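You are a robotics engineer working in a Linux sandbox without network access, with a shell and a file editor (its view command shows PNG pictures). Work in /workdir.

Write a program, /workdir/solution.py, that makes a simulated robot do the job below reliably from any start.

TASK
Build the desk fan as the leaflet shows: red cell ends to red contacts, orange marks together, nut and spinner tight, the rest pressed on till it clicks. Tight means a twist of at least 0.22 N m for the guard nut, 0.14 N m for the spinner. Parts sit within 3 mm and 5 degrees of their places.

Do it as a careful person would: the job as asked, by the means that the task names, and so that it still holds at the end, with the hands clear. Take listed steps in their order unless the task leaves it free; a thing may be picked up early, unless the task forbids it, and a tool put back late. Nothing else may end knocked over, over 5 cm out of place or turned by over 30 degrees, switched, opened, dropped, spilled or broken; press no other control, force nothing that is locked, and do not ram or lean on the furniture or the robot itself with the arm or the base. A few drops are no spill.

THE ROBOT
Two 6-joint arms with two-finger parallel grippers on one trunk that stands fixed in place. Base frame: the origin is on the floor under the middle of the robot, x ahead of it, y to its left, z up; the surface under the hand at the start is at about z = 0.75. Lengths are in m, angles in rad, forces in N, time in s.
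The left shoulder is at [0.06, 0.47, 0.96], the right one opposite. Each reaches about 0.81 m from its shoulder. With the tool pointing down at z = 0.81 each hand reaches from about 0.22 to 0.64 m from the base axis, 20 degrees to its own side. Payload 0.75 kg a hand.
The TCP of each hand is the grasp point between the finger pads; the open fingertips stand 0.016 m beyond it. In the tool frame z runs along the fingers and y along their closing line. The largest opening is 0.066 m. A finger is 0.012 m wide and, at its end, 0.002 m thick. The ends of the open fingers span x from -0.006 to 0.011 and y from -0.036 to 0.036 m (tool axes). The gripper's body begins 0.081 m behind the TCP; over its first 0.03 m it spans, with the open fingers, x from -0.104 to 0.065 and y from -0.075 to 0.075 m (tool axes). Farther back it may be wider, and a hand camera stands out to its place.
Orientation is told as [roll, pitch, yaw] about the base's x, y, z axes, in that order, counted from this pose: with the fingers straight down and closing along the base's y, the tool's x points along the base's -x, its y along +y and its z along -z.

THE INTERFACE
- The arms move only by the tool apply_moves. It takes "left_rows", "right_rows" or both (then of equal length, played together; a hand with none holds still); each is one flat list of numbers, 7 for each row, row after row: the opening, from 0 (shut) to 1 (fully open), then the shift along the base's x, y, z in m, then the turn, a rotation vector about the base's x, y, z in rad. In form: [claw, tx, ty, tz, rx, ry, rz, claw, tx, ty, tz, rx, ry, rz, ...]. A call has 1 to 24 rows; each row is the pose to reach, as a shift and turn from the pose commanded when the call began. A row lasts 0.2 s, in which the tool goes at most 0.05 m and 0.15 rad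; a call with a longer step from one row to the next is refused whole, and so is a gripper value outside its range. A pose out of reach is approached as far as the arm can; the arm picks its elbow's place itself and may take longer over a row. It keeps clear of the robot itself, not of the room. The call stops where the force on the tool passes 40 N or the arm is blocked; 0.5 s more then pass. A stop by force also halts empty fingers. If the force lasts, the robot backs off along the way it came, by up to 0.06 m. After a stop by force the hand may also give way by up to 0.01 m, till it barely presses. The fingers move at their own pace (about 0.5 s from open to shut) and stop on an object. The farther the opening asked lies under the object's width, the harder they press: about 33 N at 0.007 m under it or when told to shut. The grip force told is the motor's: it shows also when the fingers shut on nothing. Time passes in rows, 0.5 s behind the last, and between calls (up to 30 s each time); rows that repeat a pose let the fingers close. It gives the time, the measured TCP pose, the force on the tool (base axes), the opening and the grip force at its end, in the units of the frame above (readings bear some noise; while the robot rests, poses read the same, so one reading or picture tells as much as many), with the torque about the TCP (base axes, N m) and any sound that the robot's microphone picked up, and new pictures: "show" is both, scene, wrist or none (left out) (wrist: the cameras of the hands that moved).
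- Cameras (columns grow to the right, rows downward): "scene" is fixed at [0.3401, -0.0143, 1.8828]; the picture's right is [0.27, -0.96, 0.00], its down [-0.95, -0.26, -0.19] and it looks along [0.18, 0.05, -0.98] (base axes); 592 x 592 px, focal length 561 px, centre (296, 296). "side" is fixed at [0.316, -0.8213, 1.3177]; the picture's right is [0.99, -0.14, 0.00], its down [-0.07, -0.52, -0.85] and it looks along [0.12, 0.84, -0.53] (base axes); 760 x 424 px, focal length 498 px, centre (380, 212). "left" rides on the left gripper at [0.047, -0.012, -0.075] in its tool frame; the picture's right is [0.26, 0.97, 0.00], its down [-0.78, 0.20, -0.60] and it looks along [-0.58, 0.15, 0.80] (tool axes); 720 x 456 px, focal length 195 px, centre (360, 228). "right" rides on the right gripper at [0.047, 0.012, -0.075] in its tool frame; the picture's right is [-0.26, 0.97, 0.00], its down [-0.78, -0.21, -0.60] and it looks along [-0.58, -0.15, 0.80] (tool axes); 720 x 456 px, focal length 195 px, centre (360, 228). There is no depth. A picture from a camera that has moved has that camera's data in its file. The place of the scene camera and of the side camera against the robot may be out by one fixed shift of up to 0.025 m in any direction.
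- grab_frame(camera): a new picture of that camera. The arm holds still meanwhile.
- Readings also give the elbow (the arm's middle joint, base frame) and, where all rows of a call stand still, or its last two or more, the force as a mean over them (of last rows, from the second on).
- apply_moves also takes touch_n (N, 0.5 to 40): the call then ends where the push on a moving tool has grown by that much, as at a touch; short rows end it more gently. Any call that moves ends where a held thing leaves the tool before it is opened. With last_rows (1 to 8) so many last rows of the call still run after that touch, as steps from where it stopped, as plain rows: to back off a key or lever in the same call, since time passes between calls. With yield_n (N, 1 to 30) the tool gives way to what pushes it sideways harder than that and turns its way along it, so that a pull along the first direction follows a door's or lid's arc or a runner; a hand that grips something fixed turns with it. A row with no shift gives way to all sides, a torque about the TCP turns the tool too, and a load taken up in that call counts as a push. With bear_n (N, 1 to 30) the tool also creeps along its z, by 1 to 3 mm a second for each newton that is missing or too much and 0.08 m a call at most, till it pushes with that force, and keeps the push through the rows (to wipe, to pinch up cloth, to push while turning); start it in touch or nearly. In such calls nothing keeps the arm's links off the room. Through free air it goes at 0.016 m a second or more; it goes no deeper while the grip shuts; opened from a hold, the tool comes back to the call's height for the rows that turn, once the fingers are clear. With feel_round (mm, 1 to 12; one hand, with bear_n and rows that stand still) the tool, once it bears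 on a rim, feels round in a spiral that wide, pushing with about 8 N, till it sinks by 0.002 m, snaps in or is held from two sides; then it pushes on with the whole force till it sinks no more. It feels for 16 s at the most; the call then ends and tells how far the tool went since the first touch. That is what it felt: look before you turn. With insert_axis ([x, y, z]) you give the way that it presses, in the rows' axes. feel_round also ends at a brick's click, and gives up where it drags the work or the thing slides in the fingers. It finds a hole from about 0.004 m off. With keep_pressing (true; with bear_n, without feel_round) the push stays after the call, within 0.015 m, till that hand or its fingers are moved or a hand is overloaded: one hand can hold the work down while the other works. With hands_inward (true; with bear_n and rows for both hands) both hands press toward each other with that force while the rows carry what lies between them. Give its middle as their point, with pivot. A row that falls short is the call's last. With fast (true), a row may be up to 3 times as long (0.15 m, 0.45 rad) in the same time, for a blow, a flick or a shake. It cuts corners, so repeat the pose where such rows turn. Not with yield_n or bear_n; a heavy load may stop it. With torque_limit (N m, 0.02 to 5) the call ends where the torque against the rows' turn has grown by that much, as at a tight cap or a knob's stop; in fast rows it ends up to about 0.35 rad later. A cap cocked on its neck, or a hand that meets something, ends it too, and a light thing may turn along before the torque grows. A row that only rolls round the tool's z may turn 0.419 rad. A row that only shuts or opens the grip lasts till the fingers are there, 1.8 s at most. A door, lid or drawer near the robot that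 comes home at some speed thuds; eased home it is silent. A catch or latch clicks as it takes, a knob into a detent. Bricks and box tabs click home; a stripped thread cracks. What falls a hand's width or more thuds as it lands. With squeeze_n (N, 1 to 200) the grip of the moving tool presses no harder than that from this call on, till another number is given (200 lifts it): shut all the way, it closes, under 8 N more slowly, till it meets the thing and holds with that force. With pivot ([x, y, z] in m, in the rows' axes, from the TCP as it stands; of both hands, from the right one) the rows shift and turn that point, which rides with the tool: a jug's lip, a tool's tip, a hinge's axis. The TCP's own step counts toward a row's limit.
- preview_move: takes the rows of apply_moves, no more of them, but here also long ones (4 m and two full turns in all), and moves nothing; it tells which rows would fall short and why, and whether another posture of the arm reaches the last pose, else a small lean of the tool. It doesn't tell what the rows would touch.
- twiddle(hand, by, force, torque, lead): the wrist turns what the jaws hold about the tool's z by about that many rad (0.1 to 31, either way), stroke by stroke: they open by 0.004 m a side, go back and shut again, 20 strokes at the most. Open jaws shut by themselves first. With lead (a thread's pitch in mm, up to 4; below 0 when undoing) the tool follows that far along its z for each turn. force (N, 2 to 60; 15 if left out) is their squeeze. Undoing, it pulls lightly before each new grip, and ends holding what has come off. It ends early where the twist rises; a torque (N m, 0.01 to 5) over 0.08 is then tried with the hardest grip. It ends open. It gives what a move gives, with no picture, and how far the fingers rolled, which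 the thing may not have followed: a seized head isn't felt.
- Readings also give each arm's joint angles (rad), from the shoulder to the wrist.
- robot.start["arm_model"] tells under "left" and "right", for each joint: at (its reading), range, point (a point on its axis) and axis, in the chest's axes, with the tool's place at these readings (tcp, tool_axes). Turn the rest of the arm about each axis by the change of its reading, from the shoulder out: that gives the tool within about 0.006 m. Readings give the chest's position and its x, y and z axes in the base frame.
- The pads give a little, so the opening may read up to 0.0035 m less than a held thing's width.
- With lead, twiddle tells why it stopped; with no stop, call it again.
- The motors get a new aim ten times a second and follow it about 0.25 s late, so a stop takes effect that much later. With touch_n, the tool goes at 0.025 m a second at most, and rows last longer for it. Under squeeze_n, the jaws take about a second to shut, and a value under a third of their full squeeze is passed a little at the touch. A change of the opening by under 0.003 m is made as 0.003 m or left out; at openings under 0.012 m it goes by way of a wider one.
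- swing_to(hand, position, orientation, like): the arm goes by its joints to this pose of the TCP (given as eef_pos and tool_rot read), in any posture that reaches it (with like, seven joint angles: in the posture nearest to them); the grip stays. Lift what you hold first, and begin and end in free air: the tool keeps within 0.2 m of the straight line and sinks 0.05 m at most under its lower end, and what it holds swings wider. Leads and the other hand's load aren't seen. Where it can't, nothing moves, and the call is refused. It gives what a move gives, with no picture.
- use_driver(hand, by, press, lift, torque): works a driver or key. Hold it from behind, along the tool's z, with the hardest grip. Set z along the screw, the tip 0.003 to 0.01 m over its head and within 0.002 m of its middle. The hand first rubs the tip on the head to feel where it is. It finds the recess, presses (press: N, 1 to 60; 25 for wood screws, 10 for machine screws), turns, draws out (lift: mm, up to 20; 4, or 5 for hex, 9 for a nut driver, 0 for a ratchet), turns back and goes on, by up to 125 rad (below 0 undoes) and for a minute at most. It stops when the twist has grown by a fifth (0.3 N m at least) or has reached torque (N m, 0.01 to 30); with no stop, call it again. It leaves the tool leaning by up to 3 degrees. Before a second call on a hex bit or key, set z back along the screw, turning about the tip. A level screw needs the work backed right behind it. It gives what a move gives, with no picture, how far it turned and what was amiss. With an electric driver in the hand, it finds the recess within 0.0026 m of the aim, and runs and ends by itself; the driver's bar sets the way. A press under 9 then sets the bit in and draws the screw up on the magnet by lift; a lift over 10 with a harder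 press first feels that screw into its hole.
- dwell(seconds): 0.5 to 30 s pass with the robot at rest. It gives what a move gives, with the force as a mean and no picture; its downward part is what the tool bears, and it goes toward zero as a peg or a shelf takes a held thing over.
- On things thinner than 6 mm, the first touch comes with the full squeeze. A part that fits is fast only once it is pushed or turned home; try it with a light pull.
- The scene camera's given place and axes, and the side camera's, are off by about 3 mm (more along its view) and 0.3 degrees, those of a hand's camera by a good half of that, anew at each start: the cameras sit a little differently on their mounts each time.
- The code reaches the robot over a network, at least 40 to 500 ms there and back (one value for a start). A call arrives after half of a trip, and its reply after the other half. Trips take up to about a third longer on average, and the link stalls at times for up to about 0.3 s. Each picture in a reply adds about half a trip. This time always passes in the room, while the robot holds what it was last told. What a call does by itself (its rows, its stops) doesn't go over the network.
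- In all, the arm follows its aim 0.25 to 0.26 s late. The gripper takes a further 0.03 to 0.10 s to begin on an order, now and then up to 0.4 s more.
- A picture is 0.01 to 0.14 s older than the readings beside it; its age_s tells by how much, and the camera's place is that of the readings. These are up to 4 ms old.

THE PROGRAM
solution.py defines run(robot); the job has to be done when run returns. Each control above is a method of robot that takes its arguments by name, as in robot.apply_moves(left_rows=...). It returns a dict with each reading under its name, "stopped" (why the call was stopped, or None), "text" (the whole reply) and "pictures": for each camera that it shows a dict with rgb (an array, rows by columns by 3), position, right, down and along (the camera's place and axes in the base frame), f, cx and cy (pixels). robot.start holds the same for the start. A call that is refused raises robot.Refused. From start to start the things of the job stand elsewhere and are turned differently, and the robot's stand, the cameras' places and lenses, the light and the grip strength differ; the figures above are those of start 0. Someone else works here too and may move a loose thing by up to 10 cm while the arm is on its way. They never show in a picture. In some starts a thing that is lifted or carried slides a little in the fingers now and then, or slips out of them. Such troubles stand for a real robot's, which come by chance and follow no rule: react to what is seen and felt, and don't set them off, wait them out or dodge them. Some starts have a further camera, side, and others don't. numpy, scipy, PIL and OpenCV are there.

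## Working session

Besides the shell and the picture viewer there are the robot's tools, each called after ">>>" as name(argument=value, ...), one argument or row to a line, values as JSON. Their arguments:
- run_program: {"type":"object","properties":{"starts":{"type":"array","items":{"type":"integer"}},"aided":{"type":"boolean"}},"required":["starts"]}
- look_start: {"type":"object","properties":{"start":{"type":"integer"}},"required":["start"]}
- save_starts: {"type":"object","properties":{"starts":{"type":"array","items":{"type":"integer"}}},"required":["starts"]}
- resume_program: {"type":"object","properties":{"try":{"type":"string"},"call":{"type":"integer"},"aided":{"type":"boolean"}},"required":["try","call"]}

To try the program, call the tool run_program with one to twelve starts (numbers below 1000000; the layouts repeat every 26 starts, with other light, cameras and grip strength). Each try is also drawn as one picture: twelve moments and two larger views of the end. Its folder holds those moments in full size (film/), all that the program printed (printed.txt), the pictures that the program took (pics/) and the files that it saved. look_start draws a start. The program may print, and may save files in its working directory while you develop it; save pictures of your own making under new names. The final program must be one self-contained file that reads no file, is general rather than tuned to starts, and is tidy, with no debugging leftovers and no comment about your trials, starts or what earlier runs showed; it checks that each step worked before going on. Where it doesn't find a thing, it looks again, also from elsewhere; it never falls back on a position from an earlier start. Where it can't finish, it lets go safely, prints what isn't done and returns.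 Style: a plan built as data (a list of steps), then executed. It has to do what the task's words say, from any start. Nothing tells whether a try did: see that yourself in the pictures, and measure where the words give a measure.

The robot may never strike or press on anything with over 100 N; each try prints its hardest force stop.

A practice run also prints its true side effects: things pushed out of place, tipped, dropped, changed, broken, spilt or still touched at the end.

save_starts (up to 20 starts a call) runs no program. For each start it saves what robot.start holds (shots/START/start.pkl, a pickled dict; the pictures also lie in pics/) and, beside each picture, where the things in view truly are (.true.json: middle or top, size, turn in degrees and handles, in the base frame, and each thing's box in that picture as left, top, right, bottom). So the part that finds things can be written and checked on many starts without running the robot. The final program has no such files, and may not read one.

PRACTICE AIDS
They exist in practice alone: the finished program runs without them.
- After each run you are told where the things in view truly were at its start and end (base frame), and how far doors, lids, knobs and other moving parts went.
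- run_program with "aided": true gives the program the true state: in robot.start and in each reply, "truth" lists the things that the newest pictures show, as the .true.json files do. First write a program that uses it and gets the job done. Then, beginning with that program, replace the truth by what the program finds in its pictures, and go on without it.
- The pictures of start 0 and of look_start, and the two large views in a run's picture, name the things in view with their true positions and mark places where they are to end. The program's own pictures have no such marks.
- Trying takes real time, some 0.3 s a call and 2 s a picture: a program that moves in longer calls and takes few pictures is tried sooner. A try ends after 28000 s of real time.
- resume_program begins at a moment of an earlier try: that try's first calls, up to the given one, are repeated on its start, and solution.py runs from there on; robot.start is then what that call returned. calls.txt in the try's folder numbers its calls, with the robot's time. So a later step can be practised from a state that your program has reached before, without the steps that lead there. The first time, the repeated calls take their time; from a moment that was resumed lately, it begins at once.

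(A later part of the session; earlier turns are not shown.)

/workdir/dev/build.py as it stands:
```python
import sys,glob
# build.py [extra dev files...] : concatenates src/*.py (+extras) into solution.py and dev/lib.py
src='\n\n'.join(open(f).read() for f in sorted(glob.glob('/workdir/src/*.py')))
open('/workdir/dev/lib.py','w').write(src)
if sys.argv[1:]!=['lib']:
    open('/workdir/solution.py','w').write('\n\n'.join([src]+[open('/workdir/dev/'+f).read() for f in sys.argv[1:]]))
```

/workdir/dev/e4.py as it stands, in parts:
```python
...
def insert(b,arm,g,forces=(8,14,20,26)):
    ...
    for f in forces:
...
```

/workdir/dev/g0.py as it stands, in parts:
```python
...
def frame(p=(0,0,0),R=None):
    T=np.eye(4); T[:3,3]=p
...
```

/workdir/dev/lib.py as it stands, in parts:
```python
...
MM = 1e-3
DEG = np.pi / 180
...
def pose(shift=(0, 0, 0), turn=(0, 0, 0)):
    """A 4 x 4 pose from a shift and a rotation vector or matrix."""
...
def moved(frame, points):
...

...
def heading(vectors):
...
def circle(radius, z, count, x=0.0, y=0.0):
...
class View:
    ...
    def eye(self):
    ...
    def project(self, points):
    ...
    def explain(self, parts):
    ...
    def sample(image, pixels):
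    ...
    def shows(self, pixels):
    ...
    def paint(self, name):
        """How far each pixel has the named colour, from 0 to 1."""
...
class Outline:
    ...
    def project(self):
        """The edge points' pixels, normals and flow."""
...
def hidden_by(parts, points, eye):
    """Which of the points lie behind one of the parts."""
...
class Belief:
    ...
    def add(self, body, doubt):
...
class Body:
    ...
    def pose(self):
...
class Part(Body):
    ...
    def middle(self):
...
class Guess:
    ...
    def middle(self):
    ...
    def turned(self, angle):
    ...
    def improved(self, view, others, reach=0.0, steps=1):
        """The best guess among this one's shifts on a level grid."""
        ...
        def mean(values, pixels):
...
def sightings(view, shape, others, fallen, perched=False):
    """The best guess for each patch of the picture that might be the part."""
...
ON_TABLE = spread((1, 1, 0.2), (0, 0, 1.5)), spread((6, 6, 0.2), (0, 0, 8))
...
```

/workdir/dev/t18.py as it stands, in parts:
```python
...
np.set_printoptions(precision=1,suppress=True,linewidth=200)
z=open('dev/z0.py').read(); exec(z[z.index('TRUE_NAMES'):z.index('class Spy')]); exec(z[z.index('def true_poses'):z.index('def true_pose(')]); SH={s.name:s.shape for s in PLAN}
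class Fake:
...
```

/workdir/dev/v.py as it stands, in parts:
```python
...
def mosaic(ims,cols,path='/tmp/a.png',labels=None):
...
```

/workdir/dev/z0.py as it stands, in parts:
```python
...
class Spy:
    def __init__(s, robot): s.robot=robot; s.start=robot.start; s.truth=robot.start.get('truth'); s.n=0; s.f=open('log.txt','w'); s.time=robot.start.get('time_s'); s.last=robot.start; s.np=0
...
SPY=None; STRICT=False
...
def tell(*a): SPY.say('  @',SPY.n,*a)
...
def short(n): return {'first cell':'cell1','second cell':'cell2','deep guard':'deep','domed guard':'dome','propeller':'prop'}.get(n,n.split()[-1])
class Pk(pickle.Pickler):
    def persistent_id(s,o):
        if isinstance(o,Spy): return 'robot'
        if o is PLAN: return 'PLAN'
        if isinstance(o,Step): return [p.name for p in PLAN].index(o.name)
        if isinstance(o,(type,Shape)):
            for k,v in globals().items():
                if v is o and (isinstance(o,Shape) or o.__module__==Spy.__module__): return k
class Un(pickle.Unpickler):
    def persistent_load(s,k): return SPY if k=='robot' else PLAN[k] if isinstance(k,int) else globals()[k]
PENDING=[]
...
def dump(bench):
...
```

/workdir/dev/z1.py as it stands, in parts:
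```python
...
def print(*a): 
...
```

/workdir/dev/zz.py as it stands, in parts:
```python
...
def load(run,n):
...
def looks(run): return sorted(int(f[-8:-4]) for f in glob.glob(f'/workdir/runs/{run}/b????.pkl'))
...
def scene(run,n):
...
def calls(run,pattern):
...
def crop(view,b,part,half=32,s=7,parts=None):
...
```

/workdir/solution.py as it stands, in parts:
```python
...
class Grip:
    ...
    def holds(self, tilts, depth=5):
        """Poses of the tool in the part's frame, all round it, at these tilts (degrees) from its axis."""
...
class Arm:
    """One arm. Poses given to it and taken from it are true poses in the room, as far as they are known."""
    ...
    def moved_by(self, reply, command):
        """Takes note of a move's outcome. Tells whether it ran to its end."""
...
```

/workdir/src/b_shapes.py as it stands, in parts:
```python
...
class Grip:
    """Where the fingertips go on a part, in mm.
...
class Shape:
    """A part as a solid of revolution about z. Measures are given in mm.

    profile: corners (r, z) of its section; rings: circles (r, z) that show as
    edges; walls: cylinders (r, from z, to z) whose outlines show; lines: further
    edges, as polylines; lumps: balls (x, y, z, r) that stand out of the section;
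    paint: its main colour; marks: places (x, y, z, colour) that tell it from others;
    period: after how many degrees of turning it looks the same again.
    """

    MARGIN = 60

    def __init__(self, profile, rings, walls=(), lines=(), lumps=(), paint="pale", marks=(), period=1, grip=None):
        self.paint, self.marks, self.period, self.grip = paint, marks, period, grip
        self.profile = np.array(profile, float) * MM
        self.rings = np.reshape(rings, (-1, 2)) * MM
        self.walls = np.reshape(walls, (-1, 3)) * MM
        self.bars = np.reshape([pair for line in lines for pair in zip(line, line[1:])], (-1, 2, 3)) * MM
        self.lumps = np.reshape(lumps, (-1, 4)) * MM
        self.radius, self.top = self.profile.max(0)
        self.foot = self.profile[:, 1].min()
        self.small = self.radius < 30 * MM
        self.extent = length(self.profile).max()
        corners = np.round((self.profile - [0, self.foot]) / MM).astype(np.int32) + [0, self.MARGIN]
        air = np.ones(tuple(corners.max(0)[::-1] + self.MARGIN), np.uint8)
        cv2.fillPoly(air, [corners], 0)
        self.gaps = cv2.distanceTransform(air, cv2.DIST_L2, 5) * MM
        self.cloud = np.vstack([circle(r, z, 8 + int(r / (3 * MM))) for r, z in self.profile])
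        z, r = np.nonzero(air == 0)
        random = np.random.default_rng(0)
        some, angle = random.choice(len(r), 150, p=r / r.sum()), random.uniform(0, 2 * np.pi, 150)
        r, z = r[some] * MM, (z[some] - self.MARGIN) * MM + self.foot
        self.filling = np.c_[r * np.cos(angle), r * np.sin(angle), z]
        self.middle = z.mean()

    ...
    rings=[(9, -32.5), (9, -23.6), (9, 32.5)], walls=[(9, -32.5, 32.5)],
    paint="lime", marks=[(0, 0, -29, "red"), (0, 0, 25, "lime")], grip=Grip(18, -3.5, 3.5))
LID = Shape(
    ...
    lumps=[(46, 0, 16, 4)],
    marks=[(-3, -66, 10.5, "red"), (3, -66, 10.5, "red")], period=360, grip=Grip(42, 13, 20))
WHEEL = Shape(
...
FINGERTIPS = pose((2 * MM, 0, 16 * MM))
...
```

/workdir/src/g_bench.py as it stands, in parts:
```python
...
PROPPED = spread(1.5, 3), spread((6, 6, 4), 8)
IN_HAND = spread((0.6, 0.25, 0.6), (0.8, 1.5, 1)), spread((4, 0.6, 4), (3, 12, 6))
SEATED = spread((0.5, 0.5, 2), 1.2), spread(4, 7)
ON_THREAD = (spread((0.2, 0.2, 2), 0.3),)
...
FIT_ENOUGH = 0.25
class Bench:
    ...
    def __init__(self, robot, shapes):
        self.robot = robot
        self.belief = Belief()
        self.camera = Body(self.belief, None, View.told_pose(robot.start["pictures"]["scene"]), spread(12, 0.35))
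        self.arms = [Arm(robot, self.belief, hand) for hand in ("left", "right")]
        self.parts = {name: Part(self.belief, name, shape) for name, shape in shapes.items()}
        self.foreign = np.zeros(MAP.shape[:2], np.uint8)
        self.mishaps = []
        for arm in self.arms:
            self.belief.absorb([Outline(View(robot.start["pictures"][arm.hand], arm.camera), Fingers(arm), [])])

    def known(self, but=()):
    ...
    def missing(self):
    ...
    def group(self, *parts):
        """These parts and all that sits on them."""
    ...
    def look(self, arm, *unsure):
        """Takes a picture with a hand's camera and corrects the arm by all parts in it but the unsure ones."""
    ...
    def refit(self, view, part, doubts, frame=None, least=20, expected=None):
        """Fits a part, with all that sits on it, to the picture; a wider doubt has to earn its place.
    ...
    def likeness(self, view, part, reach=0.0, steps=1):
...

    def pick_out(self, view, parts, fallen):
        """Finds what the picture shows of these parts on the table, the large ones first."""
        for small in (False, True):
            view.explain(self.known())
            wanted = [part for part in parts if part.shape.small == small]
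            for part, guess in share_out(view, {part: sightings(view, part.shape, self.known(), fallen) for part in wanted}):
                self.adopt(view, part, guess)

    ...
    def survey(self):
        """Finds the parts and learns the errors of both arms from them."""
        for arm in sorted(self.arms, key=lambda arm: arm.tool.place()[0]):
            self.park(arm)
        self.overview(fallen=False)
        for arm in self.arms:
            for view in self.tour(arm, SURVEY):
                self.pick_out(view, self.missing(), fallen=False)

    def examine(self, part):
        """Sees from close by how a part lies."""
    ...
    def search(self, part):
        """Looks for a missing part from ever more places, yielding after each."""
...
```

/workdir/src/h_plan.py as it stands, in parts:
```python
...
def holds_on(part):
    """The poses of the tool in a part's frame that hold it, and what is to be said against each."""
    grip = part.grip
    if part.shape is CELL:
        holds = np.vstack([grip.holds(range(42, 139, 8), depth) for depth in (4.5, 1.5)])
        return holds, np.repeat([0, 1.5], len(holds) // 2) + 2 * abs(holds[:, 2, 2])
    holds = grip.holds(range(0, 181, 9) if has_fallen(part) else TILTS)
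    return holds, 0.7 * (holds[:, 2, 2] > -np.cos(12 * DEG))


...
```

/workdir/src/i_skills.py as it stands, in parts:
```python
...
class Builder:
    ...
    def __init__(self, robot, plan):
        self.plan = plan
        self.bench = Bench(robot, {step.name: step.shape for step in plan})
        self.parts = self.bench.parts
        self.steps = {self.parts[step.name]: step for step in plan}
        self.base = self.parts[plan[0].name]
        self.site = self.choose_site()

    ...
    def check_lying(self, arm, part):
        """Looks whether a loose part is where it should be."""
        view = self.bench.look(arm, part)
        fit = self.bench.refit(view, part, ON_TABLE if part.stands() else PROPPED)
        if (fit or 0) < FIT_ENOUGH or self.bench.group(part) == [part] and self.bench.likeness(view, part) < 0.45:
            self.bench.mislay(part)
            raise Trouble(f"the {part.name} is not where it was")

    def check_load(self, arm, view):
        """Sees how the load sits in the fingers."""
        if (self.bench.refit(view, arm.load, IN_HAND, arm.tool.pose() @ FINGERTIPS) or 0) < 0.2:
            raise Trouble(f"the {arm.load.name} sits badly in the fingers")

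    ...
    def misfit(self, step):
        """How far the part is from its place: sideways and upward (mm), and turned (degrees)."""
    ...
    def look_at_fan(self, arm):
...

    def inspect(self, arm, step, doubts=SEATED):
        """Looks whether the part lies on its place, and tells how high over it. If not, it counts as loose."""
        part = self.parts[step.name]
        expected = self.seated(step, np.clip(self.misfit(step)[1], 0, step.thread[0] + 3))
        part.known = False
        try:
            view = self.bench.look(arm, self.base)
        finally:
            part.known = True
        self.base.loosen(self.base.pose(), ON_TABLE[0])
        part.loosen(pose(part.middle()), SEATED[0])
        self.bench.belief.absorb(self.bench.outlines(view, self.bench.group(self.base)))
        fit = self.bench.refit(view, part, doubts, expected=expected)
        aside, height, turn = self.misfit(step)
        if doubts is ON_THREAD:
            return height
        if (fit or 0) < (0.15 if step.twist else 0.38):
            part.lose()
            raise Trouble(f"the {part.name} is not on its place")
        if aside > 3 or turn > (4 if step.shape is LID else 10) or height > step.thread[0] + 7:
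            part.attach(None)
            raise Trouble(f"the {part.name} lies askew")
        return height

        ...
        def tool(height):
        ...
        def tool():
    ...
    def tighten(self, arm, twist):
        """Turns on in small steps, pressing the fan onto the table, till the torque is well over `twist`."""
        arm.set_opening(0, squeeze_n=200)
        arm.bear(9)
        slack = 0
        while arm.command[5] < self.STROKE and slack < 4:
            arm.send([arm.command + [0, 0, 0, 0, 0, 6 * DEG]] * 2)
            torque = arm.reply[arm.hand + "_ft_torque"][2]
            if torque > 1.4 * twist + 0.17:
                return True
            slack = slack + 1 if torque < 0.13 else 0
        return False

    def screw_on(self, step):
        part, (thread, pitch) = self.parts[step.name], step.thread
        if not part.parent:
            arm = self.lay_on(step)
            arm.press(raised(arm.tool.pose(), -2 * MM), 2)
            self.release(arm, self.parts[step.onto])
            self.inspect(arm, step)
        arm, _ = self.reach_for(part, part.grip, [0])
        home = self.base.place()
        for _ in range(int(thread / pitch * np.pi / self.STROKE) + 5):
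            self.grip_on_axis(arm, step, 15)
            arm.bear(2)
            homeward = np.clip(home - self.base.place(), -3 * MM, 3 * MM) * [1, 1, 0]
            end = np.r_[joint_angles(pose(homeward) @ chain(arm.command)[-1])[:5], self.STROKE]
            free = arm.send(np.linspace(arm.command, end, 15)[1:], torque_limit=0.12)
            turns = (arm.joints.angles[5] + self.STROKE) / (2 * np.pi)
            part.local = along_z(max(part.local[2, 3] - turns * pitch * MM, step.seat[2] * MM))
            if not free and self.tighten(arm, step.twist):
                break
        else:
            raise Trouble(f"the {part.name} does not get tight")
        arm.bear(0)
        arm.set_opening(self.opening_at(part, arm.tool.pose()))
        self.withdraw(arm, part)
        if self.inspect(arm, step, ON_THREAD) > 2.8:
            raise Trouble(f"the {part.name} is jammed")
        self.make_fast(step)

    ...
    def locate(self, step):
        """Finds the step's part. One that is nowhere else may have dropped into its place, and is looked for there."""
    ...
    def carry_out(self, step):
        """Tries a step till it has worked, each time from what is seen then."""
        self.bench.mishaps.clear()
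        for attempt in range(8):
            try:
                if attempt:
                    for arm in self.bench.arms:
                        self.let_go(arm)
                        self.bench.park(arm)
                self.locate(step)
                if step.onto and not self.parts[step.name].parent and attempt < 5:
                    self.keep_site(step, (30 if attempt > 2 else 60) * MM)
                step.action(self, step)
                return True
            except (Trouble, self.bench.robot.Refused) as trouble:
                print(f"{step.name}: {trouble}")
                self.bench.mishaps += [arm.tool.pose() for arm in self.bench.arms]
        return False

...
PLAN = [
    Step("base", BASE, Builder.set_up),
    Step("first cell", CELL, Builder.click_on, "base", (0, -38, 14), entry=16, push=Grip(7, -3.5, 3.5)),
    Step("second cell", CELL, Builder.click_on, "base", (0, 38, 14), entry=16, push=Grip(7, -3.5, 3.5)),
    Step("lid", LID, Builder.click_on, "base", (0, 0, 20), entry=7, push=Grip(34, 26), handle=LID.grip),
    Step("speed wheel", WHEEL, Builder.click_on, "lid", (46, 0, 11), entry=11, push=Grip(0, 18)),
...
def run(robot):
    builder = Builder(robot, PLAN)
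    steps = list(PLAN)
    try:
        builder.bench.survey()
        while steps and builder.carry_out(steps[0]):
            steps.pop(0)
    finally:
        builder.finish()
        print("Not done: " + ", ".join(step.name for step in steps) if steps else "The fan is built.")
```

```bash
cd /workdir && python - <<'E'
import sys; sys.path.insert(0,'dev'); from ed import *
sub('src/b_shapes.py',
("""    period: after how many degrees of turning it looks the same again.
""","""    sign: points on the red or orange patch that tells which way round it is;
    period: after how many degrees of turning it looks the same again.
"""),
("""    def __init__(self, profile, rings, walls=(), lines=(), lumps=(), paint="pale", marks=(), period=1, grip=None):
        self.paint, self.marks, self.period, self.grip = paint, marks, period, grip
""","""    def __init__(self, profile, rings, grip, walls=(), lines=(), lumps=(), paint="pale", marks=(), sign=(), period=1):
        self.paint, self.marks, self.period, self.grip = paint, marks, period, grip
        self.sign = np.reshape(sign, (-1, 3)) * MM
"""),
("""    paint="lime", marks=[(0, 0, -29, "red"), (0, 0, 25, "lime")], grip=Grip(18, -3.5, 3.5))""",
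"""    paint="lime", marks=[(-7, 0, -28, "red"), (-7, 0, 28, "lime")], sign=circle(9.1, -28, 24),
    grip=Grip(18, -3.5, 3.5))"""),
("""    marks=[(-3, -66, 10.5, "red"), (3, -66, 10.5, "red")], period=360, grip=Grip(42, 13, 20))""",
"""    marks=[(-3, -66, 10.5, "red"), (3, -66, 10.5, "red")], sign=circle(3, 10.5, 8, 0, -64.5),
    period=360, grip=Grip(42, 13, 20))"""))
sub('src/g_bench.py',("""    def pick_out(self""","""    def right_way_round(self, view, part):
        \"\"\"Tells whether the part's red or orange patch is where it is thought to be, if that is in sight.\"\"\"
        points = moved(part.pose(), part.shape.sign)
        pixels = view.project(points[~hidden_by(self.known(), points, view.eye())])
        red = view.sample(view.paint("red"), pixels)[view.shows(pixels)] if len(pixels) else []
        return len(red) < 5 or np.mean(red) > 0.25

    def pick_out(self"""))
sub('src/i_skills.py',
("""        if (fit or 0) < FIT_ENOUGH or self.bench.group(part) == [part] and self.bench.likeness(view, part) < 0.45:
""","""        unlike = self.bench.group(part) == [part] and self.bench.likeness(view, part) < 0.45
        if (fit or 0) < FIT_ENOUGH or unlike or not self.bench.right_way_round(view, part):
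"""),
("""        if (self.bench.refit(view, arm.load, IN_HAND, arm.tool.pose() @ FINGERTIPS) or 0) < 0.2:
""","""        fit = self.bench.refit(view, arm.load, IN_HAND, arm.tool.pose() @ FINGERTIPS)
        if (fit or 0) < 0.2 or not self.bench.right_way_round(view, arm.load):
"""),
("def inspect(self, arm, step, doubts=SEATED):","def inspect(self, arm, step):"),
("""        fit = self.bench.refit(view, part, doubts, expected=expected)
        aside, height, turn = self.misfit(step)
        if doubts is ON_THREAD:
            return height
        if (fit or 0) < (0.15 if step.twist else 0.38):
""","""        fit = self.bench.refit(view, part, SEATED, expected=expected)
        aside, height, turn = self.misfit(step)
        if (fit or 0) < (0.15 if step.twist else 0.38) or not self.bench.right_way_round(view, part):
"""),
("""        if self.inspect(arm, step, ON_THREAD) > 2.8:
""","""        self.bench.refit(self.look_at_fan(arm), part, ON_THREAD, expected=part.local)
        if self.misfit(step)[1] > 2.8:
"""),
("slack < 4:","slack < 6:"),("0, 6 * DEG]] * 2)","0, 4 * DEG]] * 2)"),
)
E
python dev/build.py z0.py; cd dev; cat > t26.py <<'E'
from zz import *
import glob
vals={}
for d in sorted(glob.glob('/workdir/runs/044*')):
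    run=d.split('/')[-1]; L=looks(run); n=0; seen=set()
    for l in open(d+'/log.txt'):
        if l[0].isdigit(): n=int(l.split()[0])
        m=re.search(r'refit (cell1|cell2|lid) ',l)
        if not m or n in seen or n not in L: continue
        seen.add(n); b0,arm=scene(run,n); p=[q for q in b0.parts.values() if short(q.name)==m[1]][0]; p.known=True
        view=b0.look(arm,p); b0.refit(view,p,IN_HAND if arm.load is p else SEATED if p.parent else PROPPED, arm.tool.pose()@FINGERTIPS if arm.load is p else None)
        pts=moved(p.pose(),p.shape.sign); px=view.project(pts[~hidden_by(b0.known(),pts,view.eye())])
        red=view.sample(view.paint('red'),px)[view.shows(px)] if len(px) else []
        vals.setdefault(run[9:],[]).append(m[1][-1]+(':%d'%(np.mean(red)*100) if len(red)>=5 else ':-'))
for k,v in vals.items(): print(k,' '.join(x for x in v if not x.endswith('100')),len(v))
b,arm=scene('044_start149',92); p=b.parts['first cell']; view=b.look(arm); view.explain(b.known())
for g in sightings(view,p.shape,b.known(),True)[:1]: print(g.score,heading(g.frame[:3,2])/DEG,heading(p.pose()[:3,2])/DEG,g.turned(np.pi).improved(view,b.known(),2*MM,9).score)
E
time python t26.py
```

```text
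118 1:99 1:97 1:90 1:96 2:99 2:98 2:96 2:96 2:94 2:97 2:94 19
119 1:96 1:84 1:83 1:79 1:93 2:99 2:95 2:99 2:98 16
130 1:97 1:87 1:82 1:76 1:93 2:99 2:99 2:97 d:88 d:85 18
131 1:98 1:97 1:92 2:99 2:84 2:86 2:87 2:93 d:- d:0 d:5 20
133 1:99 1:85 1:87 1:88 1:95 2:97 2:98 2:97 16
134 2:98 2:81 2:81 2:96 1:94 1:83 1:81 1:75 1:91 2:96 2:81 2:85 2:79 2:94 20
135 1:99 1:91 1:96 1:97 1:99 1:97 1:91 1:90 1:91 2:99 2:98 2:98 2:96 2:95 d:- d:- d:- d:- d:- d:- d:- d:- 22
141 1:97 1:84 1:80 1:76 1:88 2:96 2:82 2:84 2:79 2:94 d:- 18
146 2:97 2:79 2:80 2:93 1:95 1:93 1:89 1:88 1:98 2:95 2:84 2:89 2:86 2:91 d:83 d:72 d:76 22
149 1:0 1:0 1:0 1:- 1:0 1:0 1:0 1:0 1:0 1:0 1:0 1:0 1:0 2:99 2:87 2:98 2:97 2:95 d:- d:- d:- d:- 24
153 1:99 1:98 1:98 1:92 2:97 2:96 2:91 2:84 2:96 18
155 1:99 1:99 1:98 1:93 1:93 2:98 2:99 2:94 2:98 2:98 2:97 2:96 2:95 2:98 2:93 2:92 2:83 23
0.8086808 140.0 140.82567690044326 0.664337
real	0m36.922s
user	1m9.674s
sys	0m0.319s
```

```bash
cd /workdir/dev && cat > t27.py <<'E'
from zz import *
ims=[]
for run in ['044_start135','044_start149','044_start118','044_start141']:
    n0=calls(run,'take lid')[-1]; L=[n for n in looks(run) if n>n0]
    for n in (L[0],L[3]):
        b,arm=scene(run,n); p=b.parts['lid']; view=b.look(arm,p); b.refit(view,p,IN_HAND if arm.load is p else ON_TABLE, arm.tool.pose()@FINGERTIPS if arm.load is p else None)
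        ims.append(cv2.resize(crop(view,b,p,half=99,s=4),(400,400),interpolation=cv2.INTER_AREA))
        class Q: middle=lambda s:moved(p.pose(),[.046,0,.014])
        c=np.round(view.project(Q().middle())).astype(int); im=crop(view,b,Q(),half=25,s=8,parts=[])
        for r,z in((3,10),(3,22)):
            for q in (view.project(moved(p.pose(),circle(r,z,12,46,0)*MM))-c+25+.5)*8-.5: cv2.circle(im,tuple(np.round(q).astype(int)),1,(255,0,255),-1)
        ims.append(im)
mosaic(ims,4)
E
python t27.py
```

```text
(no output)
```

View /tmp/a.png

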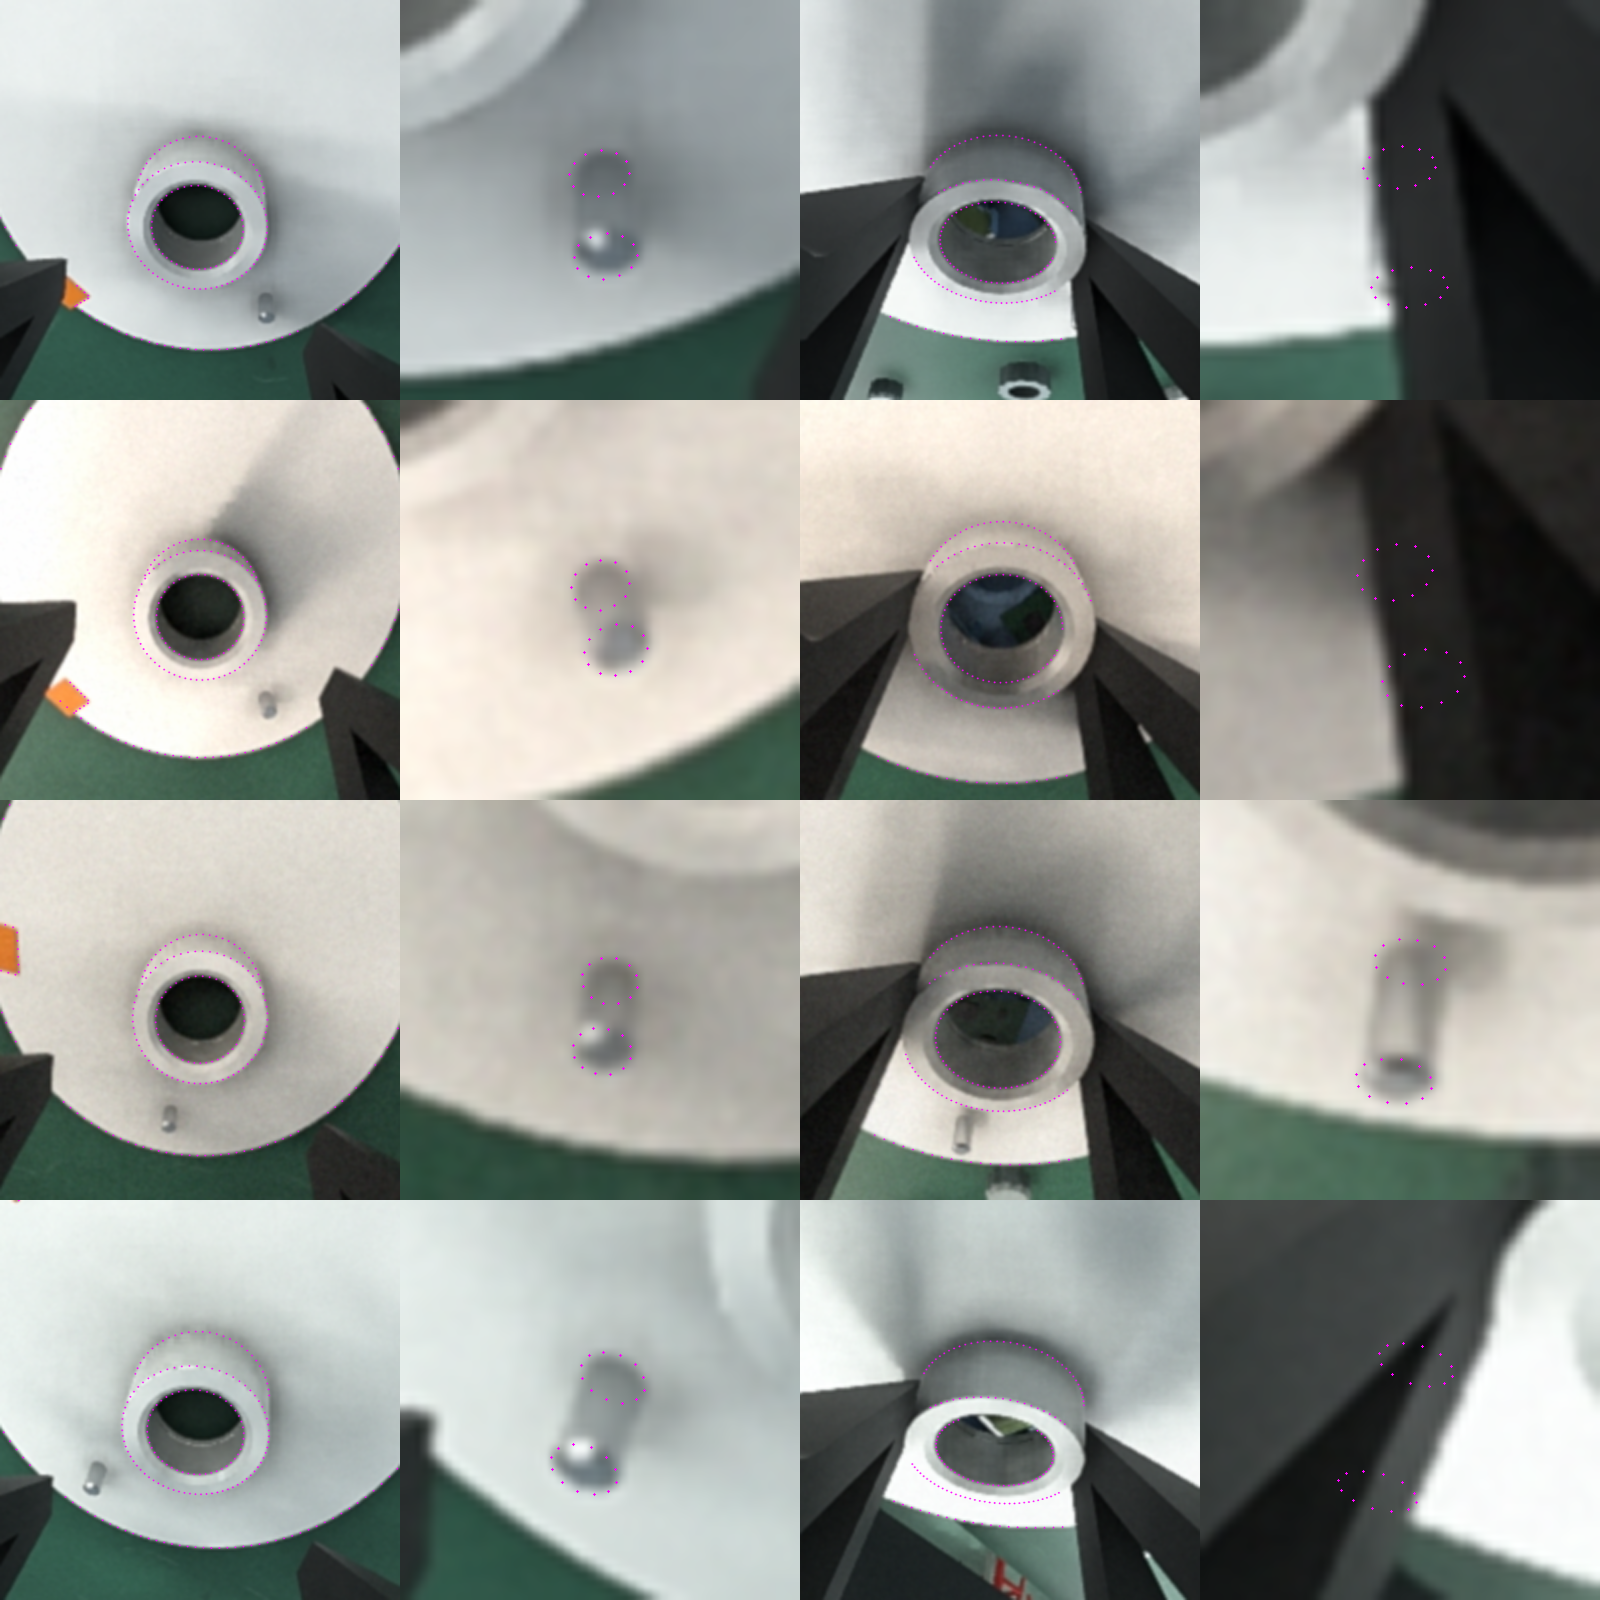

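```bash
cd /workdir && python - <<'E'
import sys; sys.path.insert(0,'dev'); from ed import *
sub('src/h_plan.py',("""    return holds, 0.7 * (holds[:, 2, 2] > -np.cos(12 * DEG))
""","""    slanted, sign_hidden = holds[:, 2, 2] > -np.cos(12 * DEG), holds[:, :3, 0] @ part.shape.sign.sum(0) < 0
    return holds, 0.7 * slanted + 0.6 * sign_hidden
"""))
sub('src/g_bench.py',("        self.mishaps = []\n","        self.mishaps = []\n        self.surveyed = False\n"),
("""                self.pick_out(view, self.missing(), fallen=False)
""","""                self.pick_out(view, self.missing(), fallen=False)
        self.surveyed = True
"""))
sub('src/i_skills.py',("""                self.locate(step)
""","""                if not self.bench.surveyed:
                    self.bench.survey()
                self.locate(step)
"""),("        builder.bench.survey()\n",""),
("        self.plan = plan\n","        self.plan = plan\n        self.troubles = Trouble, robot.Refused, ValueError\n"),
("""            except (Trouble, self.bench.robot.Refused) as trouble:
                print(f"{step""","""            except self.troubles as trouble:
                print(f"{step"""),
("except (Trouble, self.bench.robot.Refused) as","except self.troubles as"))
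sub('dev/z0.py',("        if o is PLAN: return 'PLAN'\n","        if o is PLAN: return 'PLAN'\n        if o is getattr(SPY,'Refused',Pk): return 'Refused'\n"),
("return SPY if k=='robot' else","return SPY if k=='robot' else getattr(SPY,'Refused',KeyError) if k=='Refused' else"))
open('dev/z2.py','w').write('''# ---- fault injection: open the fingers somewhere in a carry
_send=Arm.send; RNG=[]; DROPS=[]
def send(s,commands,**o):
    if not RNG: RNG.append(np.random.default_rng(int(abs(SPY.start['left_eef_pos'][0])*1e4+abs(SPY.start['left_force'][0])*10)))
    names=[f.name for f in traceback.extract_stack()]
    if s.load and s.opening==0 and not SPY.start.get('time_s') and 'follow' in names and 'let_go' not in names and len(commands)>=3 and s.load.name not in DROPS and len(DROPS)<3 and RNG[0].random()<0.005*len(commands):
        k=int(RNG[0].integers(1,len(commands))); DROPS.append(s.load.name); _send(s,commands[:k])
        tell('DROP',s.load.name,s.load.middle()*1e3)
        row=lambda c:[c,0,0,0,0,0,0]
        r=s.robot.apply_moves(**{s.hand+'_rows':row(min(1,(s.width+.009)/.066))*3+row(0)*2})
        return s.moved_by(r,s.command) and _send(s,commands[k:],**o)
    return _send(s,commands,**o)
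Arm.send=send
''')
E
python dev/build.py z0.py z2.py && cd /tmp && python - <<'E'
import runpy,pickle,io
g=runpy.run_path('/workdir/solution.py')
def mk():
    class Ref(Exception): pass
    return Ref
class R: start=pickle.load(open('/workdir/shots/1/start.pkl','rb')); Refused=mk()
spy=g['Spy'](R()); G=g['run'].__globals__; G['SPY']=spy
B=G['Builder'](spy,G['PLAN']); f=io.BytesIO(); G['Pk'](f).dump(B); f.seek(0); C=G['Un'](f).load(); print(C.troubles)
E
```

```text
Traceback (most recent call last):
  File "<stdin>", line 8, in <module>
  File "/workdir/solution.py", line 2175, in bi
    if state is None: _bi(s,robot,plan)
                      ~~~^^^^^^^^^^^^^^
  File "/workdir/solution.py", line 1565, in __init__
    self.bench = Bench(robot, {step.name: step.shape for step in plan})
                 ~~~~~^^^^^^^^^^^^^^^^^^^^^^^^^^^^^^^^^^^^^^^^^^^^^^^^^
  File "/workdir/solution.py", line 1152, in __init__
    self.belief.absorb([Outline(View(robot.start["pictures"][arm.hand], arm.camera), Fingers(arm), [])])
                                                                                     ~~~~~~~^^^^^
  File "/workdir/solution.py", line 943, in __init__
    self.shape = Shape([(0, -200), (1, -200), (0, -201)], rings=[], lines=np.vstack(edges) / MM)
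                 ~~~~~^^^^^^^^^^^^^^^^^^^^^^^^^^^^^^^^^^^^^^^^^^^^^^^^^^^^^^^^^^^^^^^^^^^^^^^^^^
TypeError: Shape.__init__() missing 1 required positional argument: 'grip'
```

```bash
cd /workdir && python - <<'E'
import sys; sys.path.insert(0,'dev'); from ed import *
sub('src/e_arm.py',("rings=[], lines=","rings=[], grip=None, lines="))
E
cat > dev/smoke.py <<'E'
import runpy,pickle,io,os; os.chdir('/tmp')
g=runpy.run_path('/workdir/solution.py')
def mk():
    class Ref(Exception): pass
    return Ref
class R: start=pickle.load(open('/workdir/shots/1/start.pkl','rb')); Refused=mk()
G=g['run'].__globals__
if 'Spy' in g:
    spy=g['Spy'](R()); G['SPY']=spy
    B=G['Builder'](spy,G['PLAN']); f=io.BytesIO(); G['Pk'](f).dump(B); f.seek(0); C=G['Un'](f).load(); print('ok')
else: G['Builder'](R(),G['PLAN']); print('ok')
E
python dev/build.py z0.py z2.py && python dev/smoke.py; python - <<'E'
import re,glob
for f in sorted(glob.glob('/workdir/runs/044*/log.txt'))[:3]:
    print(sum(int(m[1]) for l in open(f) for m in [re.search(r' [lr]=\((\d+),\[0\.0,',l)] if m and 'torque_limit' not in l and int(m[1])>=3 and int(m[1])!=6))
E
python -m pyflakes solution.py 2>&1 | head -3
```

```text
ok
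445
569
444
python3.13: No module named pyflakes
```

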